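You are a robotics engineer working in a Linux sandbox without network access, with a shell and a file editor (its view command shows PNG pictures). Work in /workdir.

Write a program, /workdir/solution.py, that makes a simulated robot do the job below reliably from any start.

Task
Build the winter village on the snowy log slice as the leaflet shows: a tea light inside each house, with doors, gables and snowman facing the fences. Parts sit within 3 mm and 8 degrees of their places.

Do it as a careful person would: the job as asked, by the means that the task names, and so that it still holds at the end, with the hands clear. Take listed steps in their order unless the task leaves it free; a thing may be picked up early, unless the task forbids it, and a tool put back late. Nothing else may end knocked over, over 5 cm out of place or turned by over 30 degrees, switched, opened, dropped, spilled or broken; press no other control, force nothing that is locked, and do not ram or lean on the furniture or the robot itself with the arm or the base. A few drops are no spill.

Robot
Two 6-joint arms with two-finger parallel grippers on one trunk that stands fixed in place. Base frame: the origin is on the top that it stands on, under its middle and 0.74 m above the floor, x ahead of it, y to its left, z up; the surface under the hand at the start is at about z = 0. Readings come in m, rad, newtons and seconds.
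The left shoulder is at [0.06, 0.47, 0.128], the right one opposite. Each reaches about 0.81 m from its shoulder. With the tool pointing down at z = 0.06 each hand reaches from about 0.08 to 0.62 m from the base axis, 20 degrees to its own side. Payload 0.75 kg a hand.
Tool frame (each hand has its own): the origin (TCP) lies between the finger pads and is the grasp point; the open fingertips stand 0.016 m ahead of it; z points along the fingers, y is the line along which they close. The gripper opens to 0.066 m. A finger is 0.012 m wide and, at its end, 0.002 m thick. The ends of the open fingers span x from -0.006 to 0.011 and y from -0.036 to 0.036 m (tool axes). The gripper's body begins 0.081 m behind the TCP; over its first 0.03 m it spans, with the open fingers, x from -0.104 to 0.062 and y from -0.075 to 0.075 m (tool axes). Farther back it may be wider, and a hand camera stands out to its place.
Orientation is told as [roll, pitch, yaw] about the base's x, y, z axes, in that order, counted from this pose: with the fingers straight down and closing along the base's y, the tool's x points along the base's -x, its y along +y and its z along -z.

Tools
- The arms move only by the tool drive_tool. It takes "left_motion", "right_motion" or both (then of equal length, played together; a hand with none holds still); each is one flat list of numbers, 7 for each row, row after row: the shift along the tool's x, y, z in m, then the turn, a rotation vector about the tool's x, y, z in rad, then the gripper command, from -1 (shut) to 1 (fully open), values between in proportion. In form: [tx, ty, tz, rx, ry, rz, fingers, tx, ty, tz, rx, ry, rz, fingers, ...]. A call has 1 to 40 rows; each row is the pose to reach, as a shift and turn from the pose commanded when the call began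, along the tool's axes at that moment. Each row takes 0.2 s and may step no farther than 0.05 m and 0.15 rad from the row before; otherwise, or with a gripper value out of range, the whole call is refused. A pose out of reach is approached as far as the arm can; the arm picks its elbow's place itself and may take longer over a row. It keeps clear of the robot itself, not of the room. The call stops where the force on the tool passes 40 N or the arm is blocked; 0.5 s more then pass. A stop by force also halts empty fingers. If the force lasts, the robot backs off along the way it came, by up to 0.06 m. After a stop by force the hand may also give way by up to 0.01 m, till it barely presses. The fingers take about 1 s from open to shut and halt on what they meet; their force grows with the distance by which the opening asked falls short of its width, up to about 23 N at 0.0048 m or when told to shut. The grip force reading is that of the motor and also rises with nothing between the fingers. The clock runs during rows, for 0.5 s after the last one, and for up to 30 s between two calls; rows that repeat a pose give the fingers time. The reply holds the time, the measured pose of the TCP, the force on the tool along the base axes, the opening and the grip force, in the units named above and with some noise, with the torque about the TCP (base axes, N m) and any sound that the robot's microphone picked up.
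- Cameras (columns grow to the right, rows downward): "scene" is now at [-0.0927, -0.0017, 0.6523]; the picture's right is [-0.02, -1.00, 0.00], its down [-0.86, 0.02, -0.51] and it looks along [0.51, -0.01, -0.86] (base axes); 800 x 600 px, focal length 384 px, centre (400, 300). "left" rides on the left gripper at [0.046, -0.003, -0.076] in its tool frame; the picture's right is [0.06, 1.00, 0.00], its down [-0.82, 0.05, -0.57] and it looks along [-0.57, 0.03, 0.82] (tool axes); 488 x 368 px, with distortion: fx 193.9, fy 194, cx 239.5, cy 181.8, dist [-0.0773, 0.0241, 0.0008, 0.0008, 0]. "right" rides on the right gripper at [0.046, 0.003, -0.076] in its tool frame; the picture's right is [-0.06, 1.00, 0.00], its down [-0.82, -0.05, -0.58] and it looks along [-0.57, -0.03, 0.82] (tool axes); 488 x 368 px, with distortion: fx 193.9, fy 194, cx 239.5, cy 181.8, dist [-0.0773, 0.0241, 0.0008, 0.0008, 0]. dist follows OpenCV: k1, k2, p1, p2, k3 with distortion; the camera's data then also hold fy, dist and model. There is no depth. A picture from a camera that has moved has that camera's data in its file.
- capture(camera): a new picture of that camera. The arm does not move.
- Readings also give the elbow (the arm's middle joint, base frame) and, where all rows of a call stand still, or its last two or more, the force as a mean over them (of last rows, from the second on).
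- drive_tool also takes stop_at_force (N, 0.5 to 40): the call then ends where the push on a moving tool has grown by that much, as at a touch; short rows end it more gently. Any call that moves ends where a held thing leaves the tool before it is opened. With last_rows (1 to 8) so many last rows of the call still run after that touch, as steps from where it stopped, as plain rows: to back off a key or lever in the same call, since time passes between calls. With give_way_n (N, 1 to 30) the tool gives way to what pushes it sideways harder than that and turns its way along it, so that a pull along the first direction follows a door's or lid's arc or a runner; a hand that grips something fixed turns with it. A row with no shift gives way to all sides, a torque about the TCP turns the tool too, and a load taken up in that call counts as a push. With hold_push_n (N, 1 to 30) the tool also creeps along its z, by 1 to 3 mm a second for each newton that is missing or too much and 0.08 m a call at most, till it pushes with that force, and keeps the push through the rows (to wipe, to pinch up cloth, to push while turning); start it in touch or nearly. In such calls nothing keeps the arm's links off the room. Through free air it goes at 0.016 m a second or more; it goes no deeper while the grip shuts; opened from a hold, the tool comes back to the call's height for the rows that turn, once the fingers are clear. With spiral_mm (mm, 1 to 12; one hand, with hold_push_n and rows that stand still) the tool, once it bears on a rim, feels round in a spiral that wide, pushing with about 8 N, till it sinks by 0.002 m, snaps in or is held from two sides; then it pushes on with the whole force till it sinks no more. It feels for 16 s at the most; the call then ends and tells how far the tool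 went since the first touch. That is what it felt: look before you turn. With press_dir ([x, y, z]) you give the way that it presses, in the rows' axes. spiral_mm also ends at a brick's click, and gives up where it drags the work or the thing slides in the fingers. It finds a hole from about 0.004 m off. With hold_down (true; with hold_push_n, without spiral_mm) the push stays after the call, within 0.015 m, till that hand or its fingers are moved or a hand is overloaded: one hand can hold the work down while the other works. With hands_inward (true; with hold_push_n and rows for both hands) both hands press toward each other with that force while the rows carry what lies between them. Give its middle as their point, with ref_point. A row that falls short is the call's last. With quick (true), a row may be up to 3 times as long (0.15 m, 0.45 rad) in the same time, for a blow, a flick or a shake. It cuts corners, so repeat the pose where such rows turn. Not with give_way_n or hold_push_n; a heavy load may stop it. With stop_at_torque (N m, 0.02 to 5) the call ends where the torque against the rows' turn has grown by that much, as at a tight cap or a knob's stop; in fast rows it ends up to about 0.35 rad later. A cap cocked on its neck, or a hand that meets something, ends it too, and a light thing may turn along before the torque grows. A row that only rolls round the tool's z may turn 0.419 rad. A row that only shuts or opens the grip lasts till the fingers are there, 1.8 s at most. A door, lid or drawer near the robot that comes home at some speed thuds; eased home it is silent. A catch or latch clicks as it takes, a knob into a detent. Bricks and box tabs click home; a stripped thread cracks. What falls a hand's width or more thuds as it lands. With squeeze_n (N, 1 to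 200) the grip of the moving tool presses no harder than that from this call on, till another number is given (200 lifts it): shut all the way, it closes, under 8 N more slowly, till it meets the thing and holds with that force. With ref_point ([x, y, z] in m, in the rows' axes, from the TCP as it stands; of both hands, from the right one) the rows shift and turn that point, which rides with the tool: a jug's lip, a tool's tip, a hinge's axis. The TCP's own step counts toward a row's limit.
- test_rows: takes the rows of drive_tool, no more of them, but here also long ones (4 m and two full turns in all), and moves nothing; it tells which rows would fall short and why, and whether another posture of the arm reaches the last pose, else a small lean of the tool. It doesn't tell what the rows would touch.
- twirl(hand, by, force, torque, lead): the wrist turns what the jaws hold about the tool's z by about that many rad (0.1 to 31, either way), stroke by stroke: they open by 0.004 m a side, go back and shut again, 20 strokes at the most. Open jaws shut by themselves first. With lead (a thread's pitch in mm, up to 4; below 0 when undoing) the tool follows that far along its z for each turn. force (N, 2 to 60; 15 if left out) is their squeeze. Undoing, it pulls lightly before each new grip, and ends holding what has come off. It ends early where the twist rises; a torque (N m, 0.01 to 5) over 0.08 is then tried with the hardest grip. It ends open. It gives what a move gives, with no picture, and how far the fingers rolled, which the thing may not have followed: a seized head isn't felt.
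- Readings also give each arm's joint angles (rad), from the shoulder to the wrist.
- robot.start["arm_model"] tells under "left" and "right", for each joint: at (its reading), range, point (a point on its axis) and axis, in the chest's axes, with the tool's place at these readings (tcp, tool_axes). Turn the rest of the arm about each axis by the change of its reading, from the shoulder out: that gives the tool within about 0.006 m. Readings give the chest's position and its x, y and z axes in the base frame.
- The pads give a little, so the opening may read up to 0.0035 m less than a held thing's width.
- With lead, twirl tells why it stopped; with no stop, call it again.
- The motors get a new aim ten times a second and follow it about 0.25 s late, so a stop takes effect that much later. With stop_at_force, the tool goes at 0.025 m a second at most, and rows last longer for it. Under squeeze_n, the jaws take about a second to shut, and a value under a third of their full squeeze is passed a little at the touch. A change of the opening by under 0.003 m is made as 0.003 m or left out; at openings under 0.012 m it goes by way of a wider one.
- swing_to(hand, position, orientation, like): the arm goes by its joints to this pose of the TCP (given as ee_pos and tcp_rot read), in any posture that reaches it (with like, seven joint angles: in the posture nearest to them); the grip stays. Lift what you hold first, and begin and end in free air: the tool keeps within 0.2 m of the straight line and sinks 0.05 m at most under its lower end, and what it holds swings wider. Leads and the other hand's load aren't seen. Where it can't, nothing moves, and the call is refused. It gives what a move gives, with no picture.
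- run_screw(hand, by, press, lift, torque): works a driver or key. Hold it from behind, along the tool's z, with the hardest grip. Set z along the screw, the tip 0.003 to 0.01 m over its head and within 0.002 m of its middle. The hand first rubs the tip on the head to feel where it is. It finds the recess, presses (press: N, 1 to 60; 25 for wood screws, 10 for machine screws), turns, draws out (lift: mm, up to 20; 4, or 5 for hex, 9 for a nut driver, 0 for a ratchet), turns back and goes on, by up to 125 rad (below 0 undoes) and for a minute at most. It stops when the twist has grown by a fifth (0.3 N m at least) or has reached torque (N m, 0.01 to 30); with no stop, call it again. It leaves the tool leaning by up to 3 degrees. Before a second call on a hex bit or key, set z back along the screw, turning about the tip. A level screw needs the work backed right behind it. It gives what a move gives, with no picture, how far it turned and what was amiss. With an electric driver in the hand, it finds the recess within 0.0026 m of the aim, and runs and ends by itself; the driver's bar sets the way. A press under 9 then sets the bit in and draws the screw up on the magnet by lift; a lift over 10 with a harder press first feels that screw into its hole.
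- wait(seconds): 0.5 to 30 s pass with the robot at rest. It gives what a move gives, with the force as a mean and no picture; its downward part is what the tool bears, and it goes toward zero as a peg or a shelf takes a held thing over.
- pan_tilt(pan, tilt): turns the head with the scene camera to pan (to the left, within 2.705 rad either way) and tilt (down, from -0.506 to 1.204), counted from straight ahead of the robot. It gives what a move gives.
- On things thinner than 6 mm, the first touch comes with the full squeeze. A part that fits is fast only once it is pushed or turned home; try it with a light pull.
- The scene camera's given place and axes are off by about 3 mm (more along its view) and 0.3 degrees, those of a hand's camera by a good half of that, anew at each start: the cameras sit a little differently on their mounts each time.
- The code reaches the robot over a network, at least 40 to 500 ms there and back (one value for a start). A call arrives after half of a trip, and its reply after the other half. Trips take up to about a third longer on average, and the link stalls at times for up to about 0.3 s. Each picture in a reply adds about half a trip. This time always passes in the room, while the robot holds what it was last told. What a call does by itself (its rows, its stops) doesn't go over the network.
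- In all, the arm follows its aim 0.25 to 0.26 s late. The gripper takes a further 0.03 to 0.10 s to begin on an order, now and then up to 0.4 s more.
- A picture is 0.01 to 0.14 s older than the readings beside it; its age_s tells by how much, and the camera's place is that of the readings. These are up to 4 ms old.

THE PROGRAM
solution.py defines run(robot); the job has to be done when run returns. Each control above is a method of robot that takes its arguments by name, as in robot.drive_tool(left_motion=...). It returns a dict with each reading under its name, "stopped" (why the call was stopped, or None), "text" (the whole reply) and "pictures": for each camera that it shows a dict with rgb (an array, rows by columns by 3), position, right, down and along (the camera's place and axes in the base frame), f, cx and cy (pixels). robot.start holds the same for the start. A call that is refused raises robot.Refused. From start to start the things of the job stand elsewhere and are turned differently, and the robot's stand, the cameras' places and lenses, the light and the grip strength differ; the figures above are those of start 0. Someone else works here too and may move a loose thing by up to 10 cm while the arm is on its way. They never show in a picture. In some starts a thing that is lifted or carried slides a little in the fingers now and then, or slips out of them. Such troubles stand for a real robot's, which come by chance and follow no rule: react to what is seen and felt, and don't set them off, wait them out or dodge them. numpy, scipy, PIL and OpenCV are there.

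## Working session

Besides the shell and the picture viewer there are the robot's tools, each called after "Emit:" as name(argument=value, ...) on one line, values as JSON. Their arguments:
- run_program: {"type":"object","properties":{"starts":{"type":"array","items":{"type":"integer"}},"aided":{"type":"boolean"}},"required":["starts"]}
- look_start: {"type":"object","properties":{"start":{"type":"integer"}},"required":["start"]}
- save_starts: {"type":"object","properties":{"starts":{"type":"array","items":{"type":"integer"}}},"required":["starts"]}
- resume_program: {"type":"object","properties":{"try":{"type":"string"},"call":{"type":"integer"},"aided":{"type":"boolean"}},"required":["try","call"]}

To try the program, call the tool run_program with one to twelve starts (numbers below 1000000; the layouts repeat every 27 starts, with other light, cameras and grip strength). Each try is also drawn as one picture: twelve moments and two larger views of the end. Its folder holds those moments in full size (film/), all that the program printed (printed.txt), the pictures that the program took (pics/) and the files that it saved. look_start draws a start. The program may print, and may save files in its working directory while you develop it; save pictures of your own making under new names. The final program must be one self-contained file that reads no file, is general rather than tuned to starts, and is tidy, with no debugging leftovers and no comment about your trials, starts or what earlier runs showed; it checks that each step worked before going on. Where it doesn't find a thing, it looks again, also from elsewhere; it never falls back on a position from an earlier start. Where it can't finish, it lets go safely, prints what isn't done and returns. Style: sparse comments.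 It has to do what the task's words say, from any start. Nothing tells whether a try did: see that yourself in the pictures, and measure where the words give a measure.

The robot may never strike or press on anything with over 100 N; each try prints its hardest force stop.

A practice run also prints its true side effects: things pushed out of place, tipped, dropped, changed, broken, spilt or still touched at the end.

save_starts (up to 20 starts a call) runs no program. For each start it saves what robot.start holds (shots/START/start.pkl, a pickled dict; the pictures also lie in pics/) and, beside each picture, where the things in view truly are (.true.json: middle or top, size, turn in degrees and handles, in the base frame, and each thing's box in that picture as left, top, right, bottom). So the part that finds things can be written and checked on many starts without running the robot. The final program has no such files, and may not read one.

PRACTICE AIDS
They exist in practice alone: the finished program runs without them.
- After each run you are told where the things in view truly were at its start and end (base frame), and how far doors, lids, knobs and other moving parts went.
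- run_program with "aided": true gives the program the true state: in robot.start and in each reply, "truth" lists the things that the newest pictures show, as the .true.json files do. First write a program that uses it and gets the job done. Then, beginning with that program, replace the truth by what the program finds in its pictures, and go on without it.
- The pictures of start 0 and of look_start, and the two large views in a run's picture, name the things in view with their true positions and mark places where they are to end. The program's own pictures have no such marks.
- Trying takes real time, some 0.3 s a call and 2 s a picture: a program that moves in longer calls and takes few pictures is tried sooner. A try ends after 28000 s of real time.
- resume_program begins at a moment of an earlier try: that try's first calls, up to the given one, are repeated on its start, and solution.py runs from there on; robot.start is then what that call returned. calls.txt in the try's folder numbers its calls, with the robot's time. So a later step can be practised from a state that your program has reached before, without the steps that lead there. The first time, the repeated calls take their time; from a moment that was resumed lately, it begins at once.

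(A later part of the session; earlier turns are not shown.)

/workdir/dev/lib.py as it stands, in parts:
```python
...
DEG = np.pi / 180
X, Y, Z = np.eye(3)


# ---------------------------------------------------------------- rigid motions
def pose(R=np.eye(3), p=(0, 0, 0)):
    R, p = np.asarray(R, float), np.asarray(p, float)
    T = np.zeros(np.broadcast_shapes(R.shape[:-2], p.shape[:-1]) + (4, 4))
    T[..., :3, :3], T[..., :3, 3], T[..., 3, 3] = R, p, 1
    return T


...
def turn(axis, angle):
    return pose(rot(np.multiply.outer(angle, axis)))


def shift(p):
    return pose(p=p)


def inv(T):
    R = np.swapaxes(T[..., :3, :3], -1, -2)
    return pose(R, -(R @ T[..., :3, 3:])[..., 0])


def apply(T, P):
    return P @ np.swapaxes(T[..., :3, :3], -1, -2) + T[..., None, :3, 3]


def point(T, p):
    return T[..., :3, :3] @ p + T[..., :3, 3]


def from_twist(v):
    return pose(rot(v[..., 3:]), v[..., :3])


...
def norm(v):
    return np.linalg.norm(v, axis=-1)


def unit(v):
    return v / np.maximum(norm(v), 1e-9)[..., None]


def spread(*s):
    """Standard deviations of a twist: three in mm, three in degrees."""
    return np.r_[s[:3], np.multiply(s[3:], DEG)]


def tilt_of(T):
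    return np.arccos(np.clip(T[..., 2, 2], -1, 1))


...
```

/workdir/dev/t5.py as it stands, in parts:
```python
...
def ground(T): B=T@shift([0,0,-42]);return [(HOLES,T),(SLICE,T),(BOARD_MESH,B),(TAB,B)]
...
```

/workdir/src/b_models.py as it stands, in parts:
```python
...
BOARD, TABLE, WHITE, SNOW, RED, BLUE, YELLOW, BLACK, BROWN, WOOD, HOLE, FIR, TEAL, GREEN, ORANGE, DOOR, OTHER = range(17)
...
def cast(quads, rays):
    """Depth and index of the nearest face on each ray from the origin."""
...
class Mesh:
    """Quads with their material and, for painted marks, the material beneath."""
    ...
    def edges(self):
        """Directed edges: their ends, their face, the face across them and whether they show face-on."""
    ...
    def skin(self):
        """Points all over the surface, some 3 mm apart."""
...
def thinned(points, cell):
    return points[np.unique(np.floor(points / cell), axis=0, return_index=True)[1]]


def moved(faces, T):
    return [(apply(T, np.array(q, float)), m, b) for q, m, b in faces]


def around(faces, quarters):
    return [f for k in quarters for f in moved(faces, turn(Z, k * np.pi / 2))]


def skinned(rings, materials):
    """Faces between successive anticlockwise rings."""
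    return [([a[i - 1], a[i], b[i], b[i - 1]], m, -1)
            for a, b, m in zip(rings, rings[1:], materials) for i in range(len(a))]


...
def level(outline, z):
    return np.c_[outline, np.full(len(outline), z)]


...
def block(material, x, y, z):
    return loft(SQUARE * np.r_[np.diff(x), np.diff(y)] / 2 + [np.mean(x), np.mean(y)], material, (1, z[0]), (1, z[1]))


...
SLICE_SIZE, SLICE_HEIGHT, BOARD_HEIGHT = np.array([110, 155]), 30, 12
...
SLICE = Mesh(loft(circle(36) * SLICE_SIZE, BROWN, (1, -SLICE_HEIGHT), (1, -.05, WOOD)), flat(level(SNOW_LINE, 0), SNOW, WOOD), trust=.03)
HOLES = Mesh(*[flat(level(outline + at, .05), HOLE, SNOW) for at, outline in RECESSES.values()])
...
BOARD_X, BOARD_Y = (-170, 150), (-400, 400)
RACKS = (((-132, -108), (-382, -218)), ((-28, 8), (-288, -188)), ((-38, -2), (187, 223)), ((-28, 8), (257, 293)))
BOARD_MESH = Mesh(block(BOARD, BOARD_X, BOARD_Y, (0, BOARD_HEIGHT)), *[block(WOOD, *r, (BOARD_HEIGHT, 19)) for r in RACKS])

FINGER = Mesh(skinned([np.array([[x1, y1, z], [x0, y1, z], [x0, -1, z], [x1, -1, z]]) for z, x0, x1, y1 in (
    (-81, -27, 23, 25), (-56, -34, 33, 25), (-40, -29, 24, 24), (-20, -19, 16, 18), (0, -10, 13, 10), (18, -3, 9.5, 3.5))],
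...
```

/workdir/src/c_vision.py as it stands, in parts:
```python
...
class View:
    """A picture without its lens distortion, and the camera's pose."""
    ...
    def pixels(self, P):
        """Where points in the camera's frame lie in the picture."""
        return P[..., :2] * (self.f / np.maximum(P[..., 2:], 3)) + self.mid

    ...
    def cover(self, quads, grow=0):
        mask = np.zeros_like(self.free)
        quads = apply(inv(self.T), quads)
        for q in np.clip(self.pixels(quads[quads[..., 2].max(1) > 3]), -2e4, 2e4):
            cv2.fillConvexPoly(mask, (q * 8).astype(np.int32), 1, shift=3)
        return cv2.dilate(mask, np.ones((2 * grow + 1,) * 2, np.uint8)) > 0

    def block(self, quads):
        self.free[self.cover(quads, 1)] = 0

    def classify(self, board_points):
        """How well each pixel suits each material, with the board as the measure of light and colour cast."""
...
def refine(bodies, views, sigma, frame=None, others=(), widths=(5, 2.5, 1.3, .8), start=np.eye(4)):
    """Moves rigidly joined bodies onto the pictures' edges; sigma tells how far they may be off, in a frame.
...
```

View /tmp/a.png

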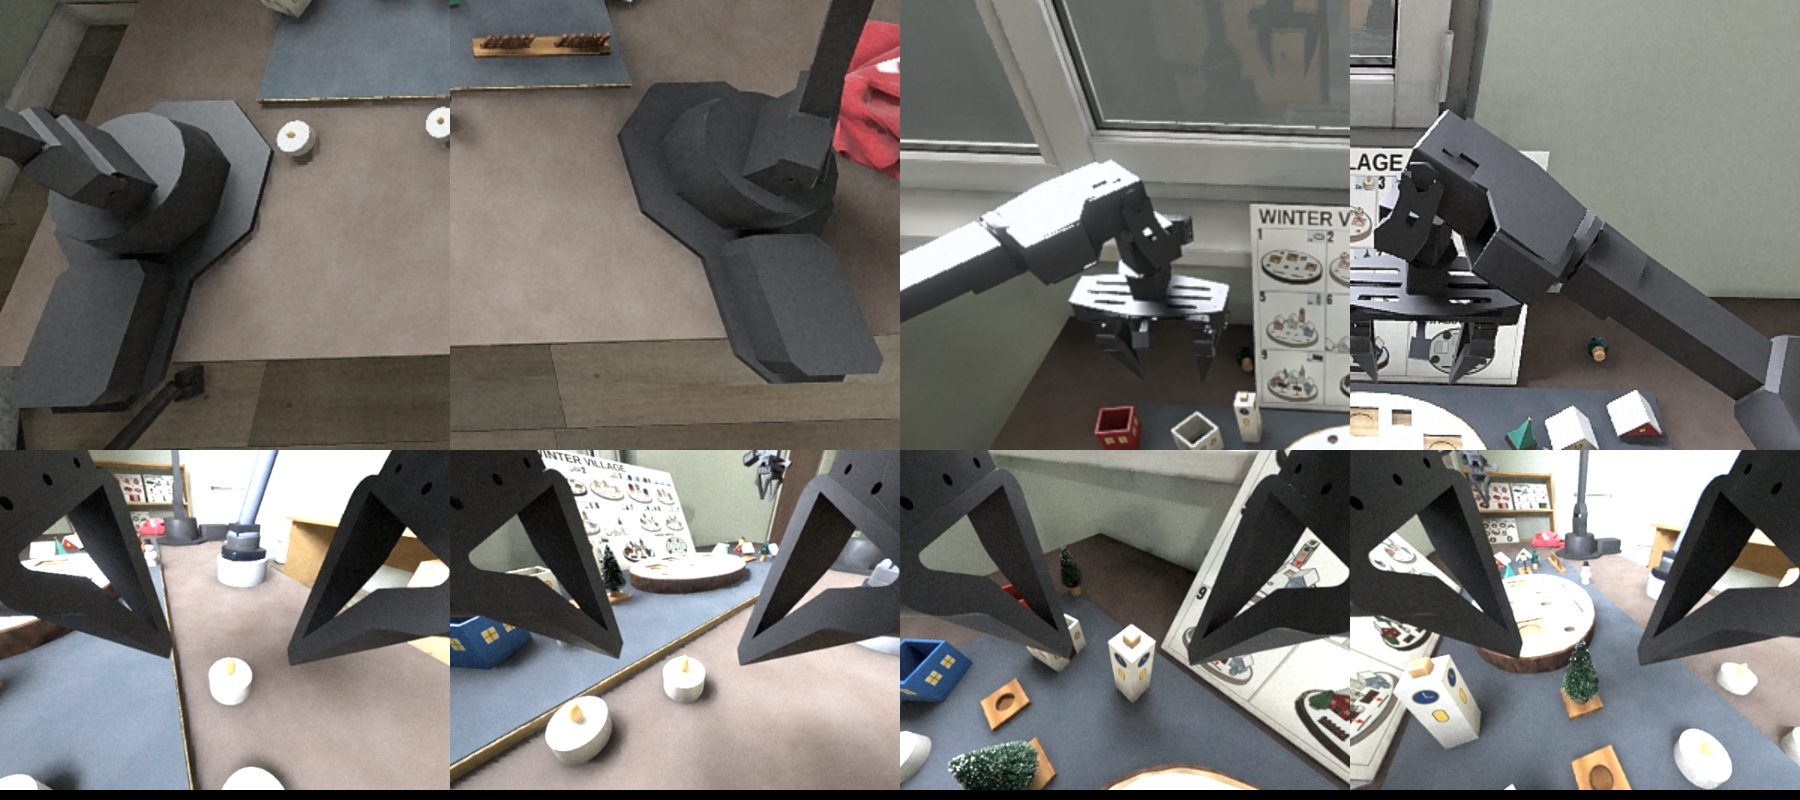

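```bash
cd /workdir/src && python - <<'E'
s=open('b_models.py').read()
a=s.index("FINGER = Mesh(")
s=s[:a]+'''LEAFLET = Mesh(moved(block(WHITE, (0, 3), (-215, 215), (0, 304)), shift([173, 0, 0]) @ turn(Y, 24 * DEG)))

# The hand, in the tool's frame; PAD is the middle of the finger pads.
FINGER = Mesh(skinned([np.array([[x1, y1, z], [x0, y1, z], [x0, 0, z], [x1, 0, z]]) for z, x0, x1, y1 in (
    (-81, -25, 21, 24), (-56, -33, 31, 24), (-40, -28, 22, 23), (-20, -18, 14, 17), (0, -9, 11, 9), (16.5, -2, 8, 2))],
    [OTHER] * 5))
HAND = Mesh(block(OTHER, (-38, 25), (-75, 75), (-110, -81)), block(OTHER, (30, 62), (-22, 22), (-110, -70)),
            block(OTHER, (-115, -30), (-27, 27), (-145, -95)), block(OTHER, (-38, 38), (-38, 38), (-230, -110)))
FINGER_POINTS = np.r_[thinned(FINGER.skin[FINGER.skin[:, 2] > -10], 4), thinned(FINGER.skin, 9), FINGER.corners]
HAND_POINTS = np.r_[thinned(HAND.skin, 18), HAND.corners]
PAD, OPEN = np.array([3, 0, 10.5]), 66


def both(finger, width):
    one = finger + [0, width / 2, 0]
    return np.concatenate([one, one * [1, -1, 1]])


'''
open('b_models.py','w').write(s)
s=open('c_vision.py').read()
s=s.replace("self.cover(quads, 1)] = 0","self.cover(quads, 3)] = 0")
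s+='''def climb(score, sigma, rounds=6, count=300):
    """The best-scoring twist, found by sampling ever closer around the good ones."""
    mean, best = np.zeros(len(sigma)), np.zeros(len(sigma))
    for _ in range(rounds):
        tried = np.r_[[best], mean + RANDOM.standard_normal((count, len(sigma))) * sigma]
        good = tried[np.argsort(-score(tried))[:count // 8]]
        mean, best, sigma = good.mean(0), good[0], .25 * sigma + .75 * good.std(0)
    return best


def align_camera(view, bodies, sigma):
    """Corrects the view's pose by fixed bodies: by colour, then by edges. Returns what the edges tell of it."""
    rays = view.rays(np.argwhere(view.free[::10, ::10])[:, ::-1] * 10.)
    depth, face = cast(np.concatenate([apply(inv(view.T) @ T, mesh.quads) for mesh, T in bodies]), rays)
    hit = np.isfinite(depth)
    P, material = rays[hit] * depth[hit, None], np.concatenate([mesh.material for mesh, _ in bodies])[face[hit]]
    material = np.where(material == SNOW, WHITE, material)
    weight = 1 / np.sqrt(np.bincount(material)[material] + 20)

    def score(v):
        at = view.index(view.pixels(apply(from_twist(v), P)))
        return np.where(view.free.ravel()[at], view.colours[material, at], .5) @ weight

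    start = view.T @ from_twist(climb(score, sigma * [.3, .3, .3, 1, 1, 1])) @ inv(view.T)
    M, seen = refine(bodies, [view], sigma, view.T, widths=(6, 4, 2.5, 1.3, .8), start=start)
    view.T = inv(M) @ view.T
    return seen


'''
open('c_vision.py','w').write(s)
s=open('a_geom.py').read()
s=s.replace("X, Y, Z = np.eye(3)\n","X, Y, Z = np.eye(3)\nRANDOM = np.random.default_rng(0)\n")
open('a_geom.py','w').write(s)
E
cat > d_arm.py <<'E'
# ---------------------------------------------------------------- arms

UPPER_ARM, ELBOW_BEND, FOREARM, WRIST = np.hypot(300, 59.55), np.arctan2(59.55, 300), 300, 199.7
LOWEST = np.array([-3.054, -1.815, .035, -3.054, .25, -3.054]) + .06
HIGHEST = np.array([3.054, 1.2217, 3.107, 3.054, 2.199, 3.054]) - .06
POINTING_DOWN = np.diag([-1., 1, -1])
FRICTION = np.array([3, 20, 12, 7, 7, 6]) / 1000
CALIBRATION_SPREAD = np.r_[np.full(6, 3 * DEG), spread(2, 2, 2, .2, .2, .2), 5, 5, 2]


class Setback(Exception):
    """A step did not go as planned; the job looks again and goes on from what it finds."""


def wrap(a):
    return (a + np.pi) % (2 * np.pi) - np.pi


def forward(shoulder, q):
    q = np.moveaxis(q, -1, 0)
    waist = shift(shoulder) @ turn(Z, q[0])
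    elbow = waist @ turn(Y, q[1] + ELBOW_BEND) @ shift(UPPER_ARM * Z) @ turn(Y, q[2] - ELBOW_BEND)
    return elbow @ shift(FOREARM * Z) @ turn(Z, q[3]) @ turn(Y, q[4]) @ turn(Z, q[5]) @ shift(WRIST * Z)


def inverse(shoulder, T):
    """Joint angles, elbow up; NaN beyond reach."""
    x, y, z = np.moveaxis(point(T, -WRIST * Z) - shoulder, -1, 0)
    c = (x * x + y * y + z * z - UPPER_ARM ** 2 - FOREARM ** 2) / (2 * UPPER_ARM * FOREARM)
    bend = np.arccos(np.clip(c, -1, 1))
    waist = np.arctan2(y, x)
    lean = np.arctan2(np.hypot(x, y), z) - np.arctan2(FOREARM * np.sin(bend), UPPER_ARM + FOREARM * np.cos(bend))
    M = inv(turn(Z, waist) @ turn(Y, lean + bend)) @ T
    q = np.stack([waist, lean - ELBOW_BEND, bend + ELBOW_BEND, np.arctan2(M[..., 1, 2], M[..., 0, 2]), tilt_of(M),
                  np.arctan2(M[..., 2, 1], -M[..., 2, 0])], -1)
    return np.where((abs(c) < .96)[..., None], q, np.nan)


def camera_pose(picture):
    u, _, v = np.linalg.svd(np.array([picture['right'], picture['down'], picture['along']]).T)
    return pose(u @ v, np.array(picture['position']) * 1000)


class Arm:
    def __init__(self, robot, name):
        self.robot, self.name, self.side = robot, name, 1 if name == 'left' else -1
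        self.shoulder = np.array([60, 470 * self.side, 128.1])
        self.errors, self.sightings = np.zeros(len(CALIBRATION_SPREAD)), []
        self.opening, self.held = OPEN, None
        self.read(robot.start)
        self.mount = inv(forward(self.shoulder, self.q)) @ camera_pose(robot.start['pictures'][name])
        self.aim = self.q - self.sag(self.q)

    def read(self, reply):
        R = Rotation.from_euler('xyz', reply[self.name + '_tcp_rot']).as_matrix() @ POINTING_DOWN
        exact = inverse(self.shoulder, pose(R, np.array(reply[self.name + '_ee_pos']) * 1000))
        q = np.delete(reply[self.name + '_joint angles'], 2) * [-self.side, 1, 1, -self.side, 1, -self.side]
        self.q = exact if abs(exact - q).max() < .005 else q
        self.width = reply[self.name + '_grip_width'] * 1000

    def tool(self, q=None, errors=None):
        """Where the tool truly is at these joint readings."""
        errors = self.errors if errors is None else errors
        return forward(self.shoulder + errors[12:15], (self.q if q is None else q) + errors[:6])

    def camera(self, q=None, errors=None):
        errors = self.errors if errors is None else errors
        return self.tool(q, errors) @ self.mount @ from_twist(errors[6:12])

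    def joints(self, T):
        q = wrap(inverse(self.shoulder + self.errors[12:15], T) - self.errors[:6])
        return np.where(((q > LOWEST) & (q < HIGHEST)).all(-1, keepdims=True), q, np.nan)

    def calibrate(self, T, seen):
        """Adds a sighting of the camera's true pose and fits the errors of the joints and the mount anew."""
        doubt = np.linalg.inv(seen / 4 + np.diag(spread(99, 99, 99, 30, 30, 30) ** -2)) + np.diag(spread(.7, .7, .7, .2, .2, .2) ** 2)
        self.sightings.append((self.q, inv(T), np.linalg.inv(np.linalg.cholesky(doubt))))
        q, back, weight = (np.array(a) for a in zip(*self.sightings))

        def misfit(errors):
            off = back @ self.camera(q, errors)
            off = np.c_[off[:, :3, 3], Rotation.from_matrix(off[:, :3, :3]).as_rotvec()]
            return np.r_[(weight @ off[..., None]).ravel(), errors / CALIBRATION_SPREAD]

        fit = least_squares(misfit, self.errors, loss='soft_l1', f_scale=1.5, x_scale=CALIBRATION_SPREAD)
        self.errors = fit.x
        note('cal', self.name, fit.x[:6] / DEG, fit.x[6:9], fit.x[12:], 'res', fit.fun[-21:-15])

    @staticmethod
    def sag(q):
        return np.zeros(6)

    def send(self, aims, **options):
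        """Plays joint aims as rows of the tool."""
        for first in range(0, len(aims), 20):
            part = aims[first:first + 20]
            steps = inv(forward(self.shoulder, self.aim)) @ forward(self.shoulder, part)
            rows = np.c_[steps[:, :3, 3] / 1000, Rotation.from_matrix(steps[:, :3, :3]).as_rotvec(),
                         np.full(len(part), 2 * self.opening / OPEN - 1)]
            reply = self.robot.drive_tool(**{self.name + '_motion': rows.ravel().tolist()}, **options)
            self.read(reply)
            self.aim = part[-1]
            if reply['stopped']:
                self.aim = self.q - self.sag(self.q)
                raise Setback(reply['stopped'])

    def follow(self, way, step=40, rest=1):
        """Moves through joint readings, leading each joint by its friction."""
        aims, before, lead = [self.aim], self.q, self.aim - self.q + self.sag(self.q)
        for q in way:
            lead = np.where(abs(q - before) > .001, np.sign(q - before) * FRICTION, lead)
            start, end = aims[-1] if q is not way[0] else self.aim, q + lead - self.sag(q)
            for count in itertools.count(1):
                stretch = np.linspace(start, end, count + 1)
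                T = forward(self.shoulder, stretch)
                hops = inv(T[:-1]) @ T[1:]
                if norm(hops[:, :3, 3]).max() < step and Rotation.from_matrix(hops[:, :3, :3]).magnitude().max() < .14:
                    break
            aims += list(stretch[1:])
            before = q
        self.send(np.array(aims[1:] + aims[-1:] * rest))

    def grip(self, opening, **options):
        self.opening = min(opening, OPEN)
        self.send(self.aim[None], **options)

    def looking(self, target, distance, heading, pitch):
        """The tool's pose from which the camera sees the target just beyond the fingertips."""
        T = turn(Z, heading) @ turn(Y, -pitch) @ pose(POINTING_DOWN)
        return shift(target - T[:3, :3] @ (self.mount[:3, 3] + distance * unit(Z - .25 * X))) @ T


E
cat > e_space.py <<'E'
# ---------------------------------------------------------------- free space

class Relief:
    """The height of whatever stands at each place, also widened by several margins."""
    CELL, CORNER, SHAPE, MARGINS = 1.5, np.array([-90, -720]), (560, 960), (0, 1.5, 3, 4.5, 7.5, 12)

    def __init__(self, heights):
        self.heights = heights

    @classmethod
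    def of_room(cls, board, village):
        cells = level(np.indices(cls.SHAPE).reshape(2, -1).T * cls.CELL + cls.CORNER, 0)
        x, y, _ = apply(inv(board), cells).T

        def within(xs, ys):
            return (x > xs[0]) & (x < xs[1]) & (y > ys[0]) & (y < ys[1])

        base = np.hypot(cells[:, 0] - 60, abs(cells[:, 1]) - 470)
        layers = [within(BOARD_X, BOARD_Y) * BOARD_HEIGHT, *[within(*r) * 19 for r in RACKS],
                  (norm(apply(inv(village), cells)[:, :2] / SLICE_SIZE) < 1) * (BOARD_HEIGHT + SLICE_HEIGHT),
                  (abs(y) < 217) * np.clip((x - 170) * 2.25, 0, 285), ((x > 340) | (y > 640) | (norm(cells) < 55)) * 900,
                  np.interp(base, (55, 60, 76, 80, 104, 106), (220, 95, 95, 22, 22, 0))]
        return cls(np.max(layers, 0).reshape(cls.SHAPE).astype(np.float32))

    def index(self, P):
        ij = np.clip((P[..., :2] - self.CORNER) / self.CELL + .5, 0, np.subtract(self.SHAPE, 1)).astype(np.int32)
        return ij[..., 0] * self.SHAPE[1] + ij[..., 1]

    def height(self, P):
        return self.heights.ravel()[self.index(P)]

    def including(self, bodies):
        heights = self.heights.copy()
        for mesh, T in bodies:
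            P = apply(T, mesh.skin)
            np.maximum.at(heights.ravel(), self.index(P), P[:, 2])
        return Relief(cv2.morphologyEx(heights, cv2.MORPH_CLOSE, np.ones((3, 3))))

    @cached_property
    def widened(self):
        sizes = [2 * round(m / self.CELL) + 1 for m in self.MARGINS]
        return [cv2.dilate(self.heights, cv2.getStructuringElement(cv2.MORPH_ELLIPSE, (k, k))).ravel() for k in sizes]

    def clearance(self, P, above):
        """For each set of points the widest margin by which all stay clear, or -1."""
        at, z = self.index(P), P[..., 2] - above
        return np.max([np.where((z > h[at]).all(-1), m, -1) for m, h in zip(self.MARGINS, self.widened)], 0)

    def room(self, arm, q, opening, above=1.5):
        """How clear the hand stays in each posture; -1 where it touches anything or the arm itself."""
        room = np.full(len(q), -1.)
        ok = np.flatnonzero(np.isfinite(q[:, 0]))
        if len(ok):
            q = q[ok]
            T = arm.tool(q)
            hand, wrist = apply(T, HAND_POINTS), point(T, -WRIST * Z)
            elbow = arm.shoulder + point(turn(Z, q[:, 0]) @ turn(Y, q[:, 1] + ELBOW_BEND), UPPER_ARM * Z)
            front = hand[:, HAND_POINTS[:, 2] > -150]
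            apart = np.minimum(distance_to(front, arm.shoulder[None], elbow) - 20, distance_to(front, elbow, wrist)) > 30
            forearm = np.linspace(elbow, wrist, 8, axis=1)
            clear = np.minimum(self.clearance(apply(T, both(FINGER_POINTS, opening)), above), self.clearance(hand, above + 6) - 3)
            room[ok] = np.where(apart & (self.clearance(forearm, 55) > 10), np.maximum(clear, -1), -1)
        return room


def distance_to(P, a, b):
    """The least distance of each set of points from its segment."""
    P, d = P - a[:, None], (b - a)[:, None]
    return norm(P - d * np.clip((P * d).sum(-1) / (d * d).sum(-1), 0, 1)[..., None]).min(1)


def raised(arm, q, height):
    T = arm.tool(q)
    up = arm.joints(shift(height * Z) @ T)
    if abs(up - q).max() < .9:
        return up
    return q - np.eye(6)[1] * height / max(norm(T[:2, 3] - arm.shoulder[:2]), 300)


def route(arm, goal, relief):
    """Postures that lead to the goal as low as is safe for the hand and its load."""
    def clear(a, b, need):
        q = np.linspace(a, b, 3 + int(abs(b - a) @ [50, 50, 40, 20, 20, 8]))
        if relief.room(arm, q, max(arm.width, arm.opening), 1 + need).min() < need:
            return False
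        if arm.held is None or need < 5:
            return True
        return relief.clearance(apply(arm.tool(q) @ arm.held.in_hand, arm.held.mesh.corners), 10).min() >= need

    heights = (0, 20, 45, 75, 110, 150)
    pairs = sorted(itertools.product(heights, repeat=2), key=sum)
    for via in ([], [arm.joints(shift([330, 230 * arm.side, 230]) @ pose(POINTING_DOWN))]):
        for up, down in pairs:
            way = [raised(arm, arm.q, up)] + via + [raised(arm, goal, down)]
            if all(clear(a, b, 7) for a, b in zip(way, way[1:])) and (not down or clear(way[-1], goal, 1)):
                return way[not up:] + [goal] * bool(down)
    raise Setback('no free way for the hand')


E
cat > f_job.py <<'E'
# ---------------------------------------------------------------- the job

# Target (x, y on the hand's own side), distance, heading and pitch of the first look around.
TOUR = (((330, 0), 270, -30, 10), ((330, 20), 250, -110, 20), ((320, 30), 240, 55, 0), ((380, 340), 280, 90, 18),
        ((380, 320), 300, 0, 25), ((370, 300), 290, -85, 28), ((330, 320), 280, -175, 15), ((170, 230), 260, -130, 10))
BOARD_POINTS = level(np.mgrid[-160:145:10, -390:395:10].reshape(2, -1).T, BOARD_HEIGHT)
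BOARD_POINTS = BOARD_POINTS[norm(BOARD_POINTS[:, :2] / (SLICE_SIZE + 20)) > 1]
TABLE_MESH = Mesh(block(TABLE, (-260, 330), (-480, 480), (-5, 0)), trust=0)


class Job:
    def __init__(self, robot):
        self.robot = robot
        self.arms = [Arm(robot, 'left'), Arm(robot, 'right')]
        self.board = shift([330, 0, 0])
        self.village = self.board @ shift((BOARD_HEIGHT + SLICE_HEIGHT) * Z)
        self.ground = Relief.of_room(self.board, self.village)

    def fixtures(self):
        return [(HOLES, self.village), (SLICE, self.village), (BOARD_MESH, self.board), (LEAFLET, self.board),
                (TABLE_MESH, self.board)]

    def hand_view(self, arm):
        picture = self.robot.capture(camera=arm.name)['pictures'][arm.name]
        view = View(picture, arm.camera(), [apply(arm.tool(), both(FINGER.quads, arm.width))])
        view.classify(apply(self.board, BOARD_POINTS))
        return view

    def scene_view(self):
        picture = self.robot.capture(camera='scene')['pictures']['scene']
        view = View(picture, camera_pose(picture))
        view.classify(apply(self.board, BOARD_POINTS))
        return view

    def travel(self, arm, q, relief):
        arm.follow(route(arm, q, relief))

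    def park(self, arm, relief):
        self.travel(arm, arm.joints(shift([300, 430 * arm.side, 220]) @ pose(POINTING_DOWN)), relief)

    def survey(self):
        for arm in self.arms:
            self.park(arm, self.ground)
        scene = self.scene_view()
        align_camera(scene, self.fixtures(), spread(8, 8, 8, 1, 1, 1))
        views = [scene]
        high = Relief(np.maximum(self.ground.heights, 115))
        for arm in self.arms:
            tour = []
            for (x, y), distance, heading, pitch in TOUR:
                q = arm.joints(arm.looking([x, y * arm.side, 30], distance, heading * DEG * arm.side, pitch * DEG))
                if high.room(arm, q[None], OPEN)[0] < 7:
                    note('skip', x, y, heading, q)
                    continue
                self.travel(arm, q, high)
                view = self.hand_view(arm)
                doubt = 4 / (1 + len(tour)) + .3
                seen = align_camera(view, self.fixtures(), spread(*[3 * doubt] * 3, *[doubt] * 3))
                arm.calibrate(view.T, seen)
                tour.append(view)
            views += tour
            self.park(arm, high)
        return views
E
cat > /workdir/build.py <<'E'
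import sys, glob, re
src=''.join(open(f).read() for f in sorted(glob.glob('/workdir/src/[a-z]_*.py'))).rstrip()+'\n'
open('/workdir/dev/lib.py','w').write(src+'\ndef note(*a): print(*a)\n')
mode=sys.argv[1] if len(sys.argv)>1 else ''
if mode=='final':
    src=re.sub(r'(?m)^ *note\(.*\n','',src);open('/workdir/solution.py','w').write(src)
elif mode:
    open('/workdir/solution.py','w').write(src+open('/workdir/dev/rec.py').read()+(open(f'/workdir/dev/{mode}.py').read() if mode!='dev' else ''))
print(src.count('\n'),'lines')
E
cat > /workdir/dev/rec.py <<'E'

import sys as _sys, pickle as _pickle, time as _time, traceback as _tb, shutil as _sh
_LOG=[]
def note(*a): print(f'[{len(_LOG)}]',*a)
class _Rec:
    def __init__(s,r):
        s._r=r;s.Refused=r.Refused;s.start=r.start;s.f=open('rec.pkl','wb');s.put('start',{},r.start,0)
    def put(s,n,k,r,dt):
        _pickle.dump((n,k,r,dt),s.f);s.f.flush();_LOG.append(dt)
    def __getattr__(s,n):
        def call(**k):
            t=_time.time()
            try: r=getattr(s._r,n)(**k)
            except s._r.Refused as e: s.put(n,k,str(e),0);raise
            s.put(n,k,r,_time.time()-t);return r
        return call
_main=globals().get('run')
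def run(robot):
    out=_sys.stdout;_sys.stdout=open('log.txt','w',buffering=1);np.set_printoptions(precision=2,suppress=True,linewidth=200);t=_time.time()
    try: _sh.copy('/workdir/solution.py','prog.py')
    except Exception: pass
    try: _main(_Rec(robot))
    except Exception: _tb.print_exc(file=_sys.stdout);_tb.print_exc(file=out)
    print('END calls',len(_LOG),'wall',round(_time.time()-t),'in calls',round(sum(_LOG)));_sys.stdout=out
    print(''.join(open('log.txt').readlines()[-2:]))
E
cat > /workdir/dev/x1.py <<'E'
def _main(robot):
    j=Job(robot);j.survey();j.scene_view()
    rng=np.random.default_rng(int(_time.time()));L=[]
    for arm in j.arms:
        for p,pitch in (((330,0,130),0),((160,300,130),0),((400,330,160),0),((340,-90,140),20)):
            q=arm.joints(shift(np.array(p)*[1,arm.side,1])@turn(Z,-arm.side*np.pi/2*(pitch>0))@turn(Y,-pitch*DEG)@pose(POINTING_DOWN))
            if rng.random()<.5: continue
            j.travel(arm,q,j.ground);a0=arm.aim.copy()
            for k in range(8):
                b=(arm.q.copy(),arm.aim.copy())
                arm.send((arm.aim+np.sign(a0-arm.aim+rng.normal(size=6)*.02)*rng.random(6)*[.02,.05,.04,.03,.03,.03])[None]);L.append((arm.side,*b,arm.q.copy(),arm.aim.copy()))
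        j.park(arm,j.ground)
    _pickle.dump(L,open('fr.pkl','wb'))
E
cd /workdir && python build.py x1 && cd dev && python - <<'E'
from dv import *
class R: start=start(0)
j=Job(R);high=Relief(np.maximum(j.ground.heights,115))
for arm in j.arms:
    print(arm.q,arm.mount[:3,3])
    for (x,y),d,h,p in TOUR:
        T=arm.looking([x,y*arm.side,30],d,h*DEG*arm.side,p*DEG);q=arm.joints(T);t=time.time();r=high.room(arm,q[None],OPEN)
        w=route(arm,q,high) if r[0]>=7 else [];print(T[:3,3],q,r,len(w),round(time.time()-t,2))
        if len(w): arm.q=q
print(len(FINGER_POINTS),len(HAND_POINTS))
E
```

```text
801 lines
[-0.68  0.01  1.41  0.    1.73 -0.68] [ 46.24  -4.02 -76.02]
[287.64  29.1  209.76] [-1.13  0.39  1.11  0.1   1.5  -0.61] [9.] 1 0.02
[357.89  84.85 181.55] [-0.78  0.34  1.31 -0.32  1.35  1.18] [9.] 1 0.01
[309.84  22.51 186.82] [-1.06  0.59  0.85  0.    1.71 -2.02] [9.] 1 0.01
[375.98 258.94 209.35] [-0.71  0.2   1.41  0.24  1.74 -2.27] [9.] 1 0.01
[265.09 324.02 213.67] [-0.88 -0.56  2.2   0.35  1.24 -0.95] [9.] 1 0.01
[363.75 417.57 199.98] [ 0.14 -0.18  1.95 -0.49  1.42  1.71] [9.] 1 0.01
[401.64 322.23 213.35] [-0.35  0.2   1.38 -0.11  1.79  2.69] [9.] 1 0.01
[203.4  263.54 200.62] [-0.83 -0.37  2.05 -0.17  1.44  1.46] [9.] 1 0.01
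[0.94 0.47 0.89 0.   1.8  0.94] [ 44.88   3.17 -76.14]
[286.07 -29.03 209.39] [ 1.14  0.38  1.11 -0.1   1.5   0.61] [9.] 1 0.0
[357.51 -86.3  180.97] [ 0.78  0.33  1.32  0.32  1.35 -1.19] [9.] 1 0.01
[309.75 -20.9  186.69] [1.06 0.59 0.84 0.   1.71 2.02] [9.] 1 0.01
[ 376.83 -257.68  208.81] [ 0.71  0.2   1.4  -0.24  1.74  2.27] [9.] 1 0.01
[ 263.91 -323.17  212.98] [ 0.89 -0.56  2.2  -0.35  1.24  0.96] [9.] 1 0.01
[ 362.81 -418.64  199.23] [-0.14 -0.18  1.95  0.49  1.42 -1.71] [9.] 1 0.01
[ 402.84 -323.19  212.87] [ 0.35  0.2   1.38  0.11  1.79 -2.7 ] [9.] 1 0.01
[ 203.6  -265.1   200.26] [ 0.82 -0.38  2.05  0.17  1.44 -1.47] [9.] 1 0.01
263 392
```

Emit:
run_program(starts=[0,7,13,17,23,8])

```text
start 0: the program ran to its end; ended at 120 s after 78 calls; force stops 0; side effects: none; picture: runs/009_start0/film.png
truly, at the start (base frame, m): snowy log slice middle [0.33, 0.0, 0.027], turned -90.0 degrees; battery tea light middle [0.114, 0.342, 0.018], turned 79.0 degrees; red cottage middle [0.498, 0.368, 0.032], turned -108.0 degrees; red gabled roof middle [0.469, -0.42, 0.026], turned 72.0 degrees; battery tea light middle [0.175, 0.07, 0.03], turned -87.0 degrees; white chapel middle [0.3, 0.389, 0.035], turned 158.0 degrees; white gabled roof middle [0.371, -0.247, 0.032], turned -90.0 degrees; battery tea light middle [0.126, 0.177, 0.018], turned -27.0 degrees; blue cottage middle [0.398, 0.387, 0.035], turned 152.0 degrees; blue gabled roof middle [0.307, -0.419, 0.026], turned 176.0 degrees; clock tower middle [0.375, 0.197, 0.058], turned 140.0 degrees; tower spire middle [0.282, -0.193, 0.041], turned -84.0 degrees; green village fir middle [0.32, 0.275, 0.055], turned -90.0 degrees; green village fir middle [0.31, 0.205, 0.055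], turned -90.0 degrees; teal village fir middle [0.578, -0.294, 0.012], turned 84.0 degrees; picket fence middle [0.21, -0.255, 0.029], turned -90.0 degrees
truly, at the end (base frame, m): snowy log slice middle [0.33, 0.0, 0.027], turned -90.0 degrees; battery tea light middle [0.114, 0.342, 0.018], turned 79.0 degrees; red cottage middle [0.498, 0.368, 0.032], turned -108.0 degrees; red gabled roof middle [0.469, -0.42, 0.026], turned 72.0 degrees; battery tea light middle [0.175, 0.07, 0.03], turned -87.0 degrees; white chapel middle [0.3, 0.389, 0.035], turned 158.0 degrees; white gabled roof middle [0.371, -0.247, 0.032], turned -90.0 degrees; battery tea light middle [0.126, 0.177, 0.018], turned -27.0 degrees; blue cottage middle [0.398, 0.387, 0.035], turned 152.0 degrees; blue gabled roof middle [0.307, -0.419, 0.026], turned 176.0 degrees; clock tower middle [0.375, 0.197, 0.058], turned 140.0 degrees; tower spire middle [0.282, -0.193, 0.041], turned -84.0 degrees; green village fir middle [0.32, 0.275, 0.055], turned -90.0 degrees; green village fir middle [0.31, 0.205, 0.055], turned -90.0 degrees; teal village fir middle [0.578, -0.294, 0.012], turned 84.0 degrees; picket fence middle [0.21, -0.255, 0.029], turned -90.0 degrees
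[39] cal right [-0.18  0.67 -0.69 -0.51  0.07  0.05] [ 1.08  0.42 -0.43] [-1.04  0.19 -0.13] res [-1.57  1.58  0.37  0.6   0.16 -0.79]
END calls 79 wall 105 in calls 101

start 7: the program ran to its end; ended at 85 s after 58 calls; force stops 0; side effects: none; picture: runs/009_start7/film.png
truly, at the start (base frame, m): snowy log slice middle [0.33, 0.0, 0.027], turned -90.0 degrees; battery tea light middle [0.146, 0.312, 0.024], turned 150.0 degrees; red cottage middle [0.473, 0.375, 0.035], turned -35.0 degrees; red gabled roof middle [0.463, -0.371, 0.032], turned -18.0 degrees; battery tea light middle [0.242, 0.381, 0.03], turned 160.0 degrees; white chapel middle [0.45, 0.253, 0.035], turned 111.0 degrees; white gabled roof middle [0.383, -0.42, 0.027], turned -155.0 degrees; battery tea light middle [0.18, 0.002, 0.03], turned -119.0 degrees; blue cottage middle [0.32, 0.355, 0.035], turned -82.0 degrees; blue gabled roof middle [0.288, -0.415, 0.027], turned -68.0 degrees; clock tower middle [0.425, 0.195, 0.058], turned -90.0 degrees; tower spire middle [0.365, -0.189, 0.041], turned -156.0 degrees; green village fir middle [0.271, 0.282, 0.055], turned -22.0 degrees; green village fir middle [0.36, 0.208, 0.055], turned -29.0 degrees; teal village fir middle [0.326, -0.304, 0.043], turned 71.0 degrees; picket fence middle [0.21, -0.255, 0.029], turned -90.0 degrees
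truly, at the end (base frame, m): snowy log slice middle [0.33, 0.0, 0.027], turned -90.0 degrees; battery tea light middle [0.146, 0.312, 0.024], turned 150.0 degrees; red cottage middle [0.473, 0.375, 0.035], turned -35.0 degrees; red gabled roof middle [0.463, -0.371, 0.032], turned -18.0 degrees; battery tea light middle [0.242, 0.381, 0.03], turned 160.0 degrees; white chapel middle [0.45, 0.253, 0.035], turned 111.0 degrees; white gabled roof middle [0.383, -0.42, 0.027], turned -155.0 degrees; battery tea light middle [0.18, 0.002, 0.03], turned -119.0 degrees; blue cottage middle [0.32, 0.355, 0.035], turned -82.0 degrees; blue gabled roof middle [0.288, -0.415, 0.027], turned -68.0 degrees; clock tower middle [0.425, 0.195, 0.058], turned -90.0 degrees; tower spire middle [0.365, -0.189, 0.041], turned -156.0 degrees; green village fir middle [0.271, 0.282, 0.055], turned -22.0 degrees; green village fir middle [0.36, 0.208, 0.055], turned -29.0 degrees; teal village fir middle [0.326, -0.304, 0.043], turned 71.0 degrees; picket fence middle [0.21, -0.255, 0.029], turned -90.0 degrees
Traceback (most recent call last):
  File "solution.py", line 823, in run
    try: _main(_Rec(robot))
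         ~~~~~^^^^^^^^^^^^^
  File "solution.py", line 834, in _main
    j.travel(arm,q,j.ground);a0=arm.aim.copy()
    ~~~~~~~~^^^^^^^^^^^^^^^^
  File "solution.py", line 774, in travel
    arm.follow(route(arm, q, relief))
               ~~~~~^^^^^^^^^^^^^^^^
  File "solution.py", line 734, in route
    if all(clear(a, b, 7) for a, b in zip(way, way[1:])) and (not down or clear(way[-1], goal, 1)):
       ~~~^^^^^^^^^^^^^^^^^^^^^^^^^^^^^^^^^^^^^^^^^^^^^^
  File "solution.py", line 734, in <genexpr>
    if all(clear(a, b, 7) for a, b in zip(way, way[1:])) and (not down or clear(way[-1], goal, 1)):
           ~~~~~^^^^^^^^^
  File "solution.py", line 722, in clear
    q = np.linspace(a, b, 3 + int(abs(b - a) @ [50, 50, 40, 20, 20, 8]))
                              ~~~^^^^^^^^^^^^^^^^^^^^^^^^^^^^^^^^^^^^^^
ValueError: cannot convert float NaN to integer
ValueError: cannot convert float NaN to integer
END calls 59 wall 80 in calls 77

start 13: the program ran to its end; ended at 96 s after 59 calls; force stops 0; side effects: none; picture: runs/009_start13/film.png
truly, at the start (base frame, m): snowy log slice middle [0.33, 0.0, 0.027], turned -90.0 degrees; battery tea light middle [0.204, 0.418, 0.023], turned 108.0 degrees; red cottage middle [0.43, 0.377, 0.035], turned -104.0 degrees; red gabled roof middle [0.42, -0.355, 0.032], turned -85.0 degrees; battery tea light middle [0.208, 0.208, 0.03], turned 148.0 degrees; white chapel middle [0.386, 0.272, 0.035], turned -158.0 degrees; white gabled roof middle [0.39, -0.267, 0.032], turned 95.0 degrees; battery tea light middle [0.146, 0.113, 0.024], turned -176.0 degrees; blue cottage middle [0.329, 0.412, 0.032], turned 137.0 degrees; blue gabled roof middle [0.269, -0.416, 0.027], turned -98.0 degrees; clock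 tower middle [0.425, 0.195, 0.058], turned -90.0 degrees; tower spire middle [0.38, -0.2, 0.041], turned -65.0 degrees; green village fir middle [0.32, 0.275, 0.055], turned -90.0 degrees; green village fir middle [0.277, 0.212, 0.055], turned -135.0 degrees; teal village fir middle [0.565, -0.338, 0.012], turned -104.0 degrees; picket fence middle [0.21, -0.255, 0.029], turned -90.0 degrees
truly, at the end (base frame, m): snowy log slice middle [0.33, 0.0, 0.027], turned -90.0 degrees; battery tea light middle [0.204, 0.418, 0.023], turned 108.0 degrees; red cottage middle [0.43, 0.377, 0.035], turned -104.0 degrees; red gabled roof middle [0.42, -0.355, 0.032], turned -85.0 degrees; battery tea light middle [0.208, 0.208, 0.03], turned 148.0 degrees; white chapel middle [0.386, 0.272, 0.035], turned -158.0 degrees; white gabled roof middle [0.39, -0.267, 0.032], turned 95.0 degrees; battery tea light middle [0.146, 0.113, 0.024], turned -176.0 degrees; blue cottage middle [0.329, 0.412, 0.032], turned 137.0 degrees; blue gabled roof middle [0.269, -0.416, 0.027], turned -98.0 degrees; clock tower middle [0.425, 0.195, 0.058], turned -90.0 degrees; tower spire middle [0.38, -0.2, 0.041], turned -65.0 degrees; green village fir middle [0.32, 0.275, 0.055], turned -90.0 degrees; green village fir middle [0.277, 0.212, 0.055], turned -135.0 degrees; teal village fir middle [0.565, -0.338, 0.012], turned -104.0 degrees; picket fence middle [0.21, -0.255, 0.029], turned -90.0 degrees
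Traceback (most recent call last):
  File "solution.py", line 823, in run
    try: _main(_Rec(robot))
         ~~~~~^^^^^^^^^^^^^
  File "solution.py", line 834, in _main
    j.travel(arm,q,j.ground);a0=arm.aim.copy()
    ~~~~~~~~^^^^^^^^^^^^^^^^
  File "solution.py", line 774, in travel
    arm.follow(route(arm, q, relief))
               ~~~~~^^^^^^^^^^^^^^^^
  File "solution.py", line 734, in route
    if all(clear(a, b, 7) for a, b in zip(way, way[1:])) and (not down or clear(way[-1], goal, 1)):
       ~~~^^^^^^^^^^^^^^^^^^^^^^^^^^^^^^^^^^^^^^^^^^^^^^
  File "solution.py", line 734, in <genexpr>
    if all(clear(a, b, 7) for a, b in zip(way, way[1:])) and (not down or clear(way[-1], goal, 1)):
           ~~~~~^^^^^^^^^
  File "solution.py", line 722, in clear
    q = np.linspace(a, b, 3 + int(abs(b - a) @ [50, 50, 40, 20, 20, 8]))
                              ~~~^^^^^^^^^^^^^^^^^^^^^^^^^^^^^^^^^^^^^^
ValueError: cannot convert float NaN to integer
ValueError: cannot convert float NaN to integer
END calls 60 wall 87 in calls 84

start 17: the program ran to its end; ended at 139 s after 86 calls; force stops 0; side effects: none; picture: runs/009_start17/film.png
truly, at the start (base frame, m): snowy log slice middle [0.33, 0.0, 0.027], turned -90.0 degrees; battery tea light middle [0.223, 0.383, 0.03], turned -60.0 degrees; red cottage middle [0.403, 0.39, 0.035], turned -169.0 degrees; red gabled roof middle [0.381, -0.411, 0.029], turned -117.0 degrees; battery tea light middle [0.163, 0.078, 0.03], turned 16.0 degrees; white chapel middle [0.394, 0.268, 0.035], turned 53.0 degrees; white gabled roof middle [0.42, -0.265, 0.032], turned -100.0 degrees; battery tea light middle [0.143, 0.263, 0.024], turned 49.0 degrees; blue cottage middle [0.278, 0.311, 0.035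], turned 65.0 degrees; blue gabled roof middle [0.271, -0.348, 0.032], turned 140.0 degrees; clock tower middle [0.425, 0.195, 0.058], turned -90.0 degrees; tower spire middle [0.43, -0.185, 0.041], turned -70.0 degrees; green village fir middle [0.6, 0.24, 0.014], turned 91.0 degrees; green village fir middle [0.28, 0.218, 0.055], turned -57.0 degrees; teal village fir middle [0.347, -0.316, 0.043], turned -133.0 degrees; picket fence middle [0.21, -0.255, 0.029], turned -90.0 degrees
truly, at the end (base frame, m): snowy log slice middle [0.33, 0.0, 0.027], turned -90.0 degrees; battery tea light middle [0.223, 0.383, 0.03], turned -60.0 degrees; red cottage middle [0.403, 0.39, 0.035], turned -169.0 degrees; red gabled roof middle [0.381, -0.411, 0.029], turned -117.0 degrees; battery tea light middle [0.163, 0.078, 0.03], turned 16.0 degrees; white chapel middle [0.394, 0.268, 0.035], turned 53.0 degrees; white gabled roof middle [0.42, -0.265, 0.032], turned -100.0 degrees; battery tea light middle [0.143, 0.263, 0.024], turned 49.0 degrees; blue cottage middle [0.278, 0.311, 0.035], turned 65.0 degrees; blue gabled roof middle [0.271, -0.348, 0.032], turned 140.0 degrees; clock tower middle [0.425, 0.195, 0.058], turned -90.0 degrees; tower spire middle [0.43, -0.185, 0.041], turned -70.0 degrees; green village fir middle [0.6, 0.24, 0.014], turned 91.0 degrees; green village fir middle [0.28, 0.218, 0.055], turned -57.0 degrees; teal village fir middle [0.347, -0.316, 0.043], turned -133.0 degrees; picket fence middle [0.21, -0.255, 0.029], turned -90.0 degrees
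Traceback (most recent call last):
  File "solution.py", line 823, in run
    try: _main(_Rec(robot))
         ~~~~~^^^^^^^^^^^^^
  File "solution.py", line 834, in _main
    j.travel(arm,q,j.ground);a0=arm.aim.copy()
    ~~~~~~~~^^^^^^^^^^^^^^^^
  File "solution.py", line 774, in travel
    arm.follow(route(arm, q, relief))
               ~~~~~^^^^^^^^^^^^^^^^
  File "solution.py", line 734, in route
    if all(clear(a, b, 7) for a, b in zip(way, way[1:])) and (not down or clear(way[-1], goal, 1)):
       ~~~^^^^^^^^^^^^^^^^^^^^^^^^^^^^^^^^^^^^^^^^^^^^^^
  File "solution.py", line 734, in <genexpr>
    if all(clear(a, b, 7) for a, b in zip(way, way[1:])) and (not down or clear(way[-1], goal, 1)):
           ~~~~~^^^^^^^^^
  File "solution.py", line 722, in clear
    q = np.linspace(a, b, 3 + int(abs(b - a) @ [50, 50, 40, 20, 20, 8]))
                              ~~~^^^^^^^^^^^^^^^^^^^^^^^^^^^^^^^^^^^^^^
ValueError: cannot convert float NaN to integer
ValueError: cannot convert float NaN to integer
END calls 87 wall 117 in calls 114

start 23: the program ran to its end; ended at 92 s after 49 calls; force stops 0; side effects: none; picture: runs/009_start23/film.png
truly, at the start (base frame, m): snowy log slice middle [0.33, 0.0, 0.027], turned -90.0 degrees; battery tea light middle [0.135, 0.335, 0.018], turned 117.0 degrees; red cottage middle [0.392, 0.355, 0.035], turned 17.0 degrees; red gabled roof middle [0.417, -0.42, 0.027], turned -155.0 degrees; battery tea light middle [0.161, 0.218, 0.03], turned 28.0 degrees; white chapel middle [0.533, 0.307, 0.024], turned -13.0 degrees; white gabled roof middle [0.455, -0.261, 0.032], turned 54.0 degrees; battery tea light middle [0.143, 0.159, 0.024], turned 64.0 degrees; blue cottage middle [0.304, 0.374, 0.035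], turned -127.0 degrees; blue gabled roof middle [0.32, -0.355, 0.032], turned -10.0 degrees; clock tower middle [0.443, 0.186, 0.058], turned -15.0 degrees; tower spire middle [0.43, -0.185, 0.041], turned -70.0 degrees; green village fir middle [0.293, 0.26, 0.055], turned -175.0 degrees; green village fir middle [0.31, 0.205, 0.055], turned -90.0 degrees; teal village fir middle [0.456, -0.335, 0.043], turned 163.0 degrees; picket fence middle [0.21, -0.255, 0.029], turned -90.0 degrees
truly, at the end (base frame, m): snowy log slice middle [0.33, 0.0, 0.027], turned -90.0 degrees; battery tea light middle [0.135, 0.335, 0.018], turned 117.0 degrees; red cottage middle [0.392, 0.355, 0.035], turned 17.0 degrees; red gabled roof middle [0.417, -0.42, 0.027], turned -155.0 degrees; battery tea light middle [0.161, 0.218, 0.03], turned 28.0 degrees; white chapel middle [0.533, 0.307, 0.024], turned -13.0 degrees; white gabled roof middle [0.455, -0.261, 0.032], turned 54.0 degrees; battery tea light middle [0.143, 0.159, 0.024], turned 64.0 degrees; blue cottage middle [0.304, 0.374, 0.035], turned -127.0 degrees; blue gabled roof middle [0.32, -0.355, 0.032], turned -10.0 degrees; clock tower middle [0.443, 0.186, 0.058], turned -15.0 degrees; tower spire middle [0.43, -0.185, 0.041], turned -70.0 degrees; green village fir middle [0.293, 0.26, 0.055], turned -175.0 degrees; green village fir middle [0.31, 0.205, 0.055], turned -90.0 degrees; teal village fir middle [0.456, -0.335, 0.043], turned 163.0 degrees; picket fence middle [0.21, -0.255, 0.029], turned -90.0 degrees
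Traceback (most recent call last):
  File "solution.py", line 823, in run
    try: _main(_Rec(robot))
         ~~~~~^^^^^^^^^^^^^
  File "solution.py", line 834, in _main
    j.travel(arm,q,j.ground);a0=arm.aim.copy()
    ~~~~~~~~^^^^^^^^^^^^^^^^
  File "solution.py", line 774, in travel
    arm.follow(route(arm, q, relief))
               ~~~~~^^^^^^^^^^^^^^^^
  File "solution.py", line 734, in route
    if all(clear(a, b, 7) for a, b in zip(way, way[1:])) and (not down or clear(way[-1], goal, 1)):
       ~~~^^^^^^^^^^^^^^^^^^^^^^^^^^^^^^^^^^^^^^^^^^^^^^
  File "solution.py", line 734, in <genexpr>
    if all(clear(a, b, 7) for a, b in zip(way, way[1:])) and (not down or clear(way[-1], goal, 1)):
           ~~~~~^^^^^^^^^
  File "solution.py", line 722, in clear
    q = np.linspace(a, b, 3 + int(abs(b - a) @ [50, 50, 40, 20, 20, 8]))
                              ~~~^^^^^^^^^^^^^^^^^^^^^^^^^^^^^^^^^^^^^^
ValueError: cannot convert float NaN to integer
ValueError: cannot convert float NaN to integer
END calls 50 wall 85 in calls 81

start 8: the program ran to its end; ended at 100 s after 51 calls; force stops 0; side effects: none; picture: runs/009_start8/film.png
truly, at the start (base frame, m): snowy log slice middle [0.33, 0.0, 0.027], turned -90.0 degrees; battery tea light middle [0.188, 0.391, 0.03], turned 42.0 degrees; red cottage middle [0.495, 0.351, 0.032], turned 148.0 degrees; red gabled roof middle [0.464, -0.367, 0.032], turned 42.0 degrees; battery tea light middle [0.178, 0.279, 0.03], turned 169.0 degrees; white chapel middle [0.502, 0.251, 0.03], turned -169.0 degrees; white gabled roof middle [0.479, -0.264, 0.032], turned -144.0 degrees; battery tea light middle [0.264, 0.433, 0.017], turned 179.0 degrees; blue cottage middle [0.353, 0.357, 0.035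], turned 77.0 degrees; blue gabled roof middle [0.274, -0.366, 0.032], turned 133.0 degrees; clock tower middle [0.425, 0.195, 0.058], turned -90.0 degrees; tower spire middle [0.397, -0.201, 0.041], turned -14.0 degrees; green village fir middle [0.289, 0.282, 0.055], turned -104.0 degrees; green village fir middle [0.36, 0.203, 0.055], turned 98.0 degrees; teal village fir middle [0.32, -0.27, 0.043], turned -90.0 degrees; picket fence middle [0.21, -0.255, 0.029], turned -90.0 degrees
truly, at the end (base frame, m): snowy log slice middle [0.33, 0.0, 0.027], turned -90.0 degrees; battery tea light middle [0.188, 0.391, 0.03], turned 42.0 degrees; red cottage middle [0.495, 0.351, 0.032], turned 148.0 degrees; red gabled roof middle [0.464, -0.367, 0.032], turned 42.0 degrees; battery tea light middle [0.178, 0.279, 0.03], turned 169.0 degrees; white chapel middle [0.502, 0.251, 0.03], turned -169.0 degrees; white gabled roof middle [0.479, -0.264, 0.032], turned -144.0 degrees; battery tea light middle [0.264, 0.433, 0.017], turned 179.0 degrees; blue cottage middle [0.353, 0.357, 0.035], turned 77.0 degrees; blue gabled roof middle [0.274, -0.366, 0.032], turned 133.0 degrees; clock tower middle [0.425, 0.195, 0.058], turned -90.0 degrees; tower spire middle [0.397, -0.201, 0.041], turned -14.0 degrees; green village fir middle [0.289, 0.282, 0.055], turned -104.0 degrees; green village fir middle [0.36, 0.203, 0.055], turned 98.0 degrees; teal village fir middle [0.32, -0.27, 0.043], turned -90.0 degrees; picket fence middle [0.21, -0.255, 0.029], turned -90.0 degrees
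[39] cal right [ 0.83  0.56 -0.47 -2.86 -0.28  3.54] [ 0.49 -2.61 -7.3 ] [-2.67  0.4  -1.41] res [-0.21  0.64 -0.24  0.24 -0.17 -0.65]
END calls 52 wall 86 in calls 83
```

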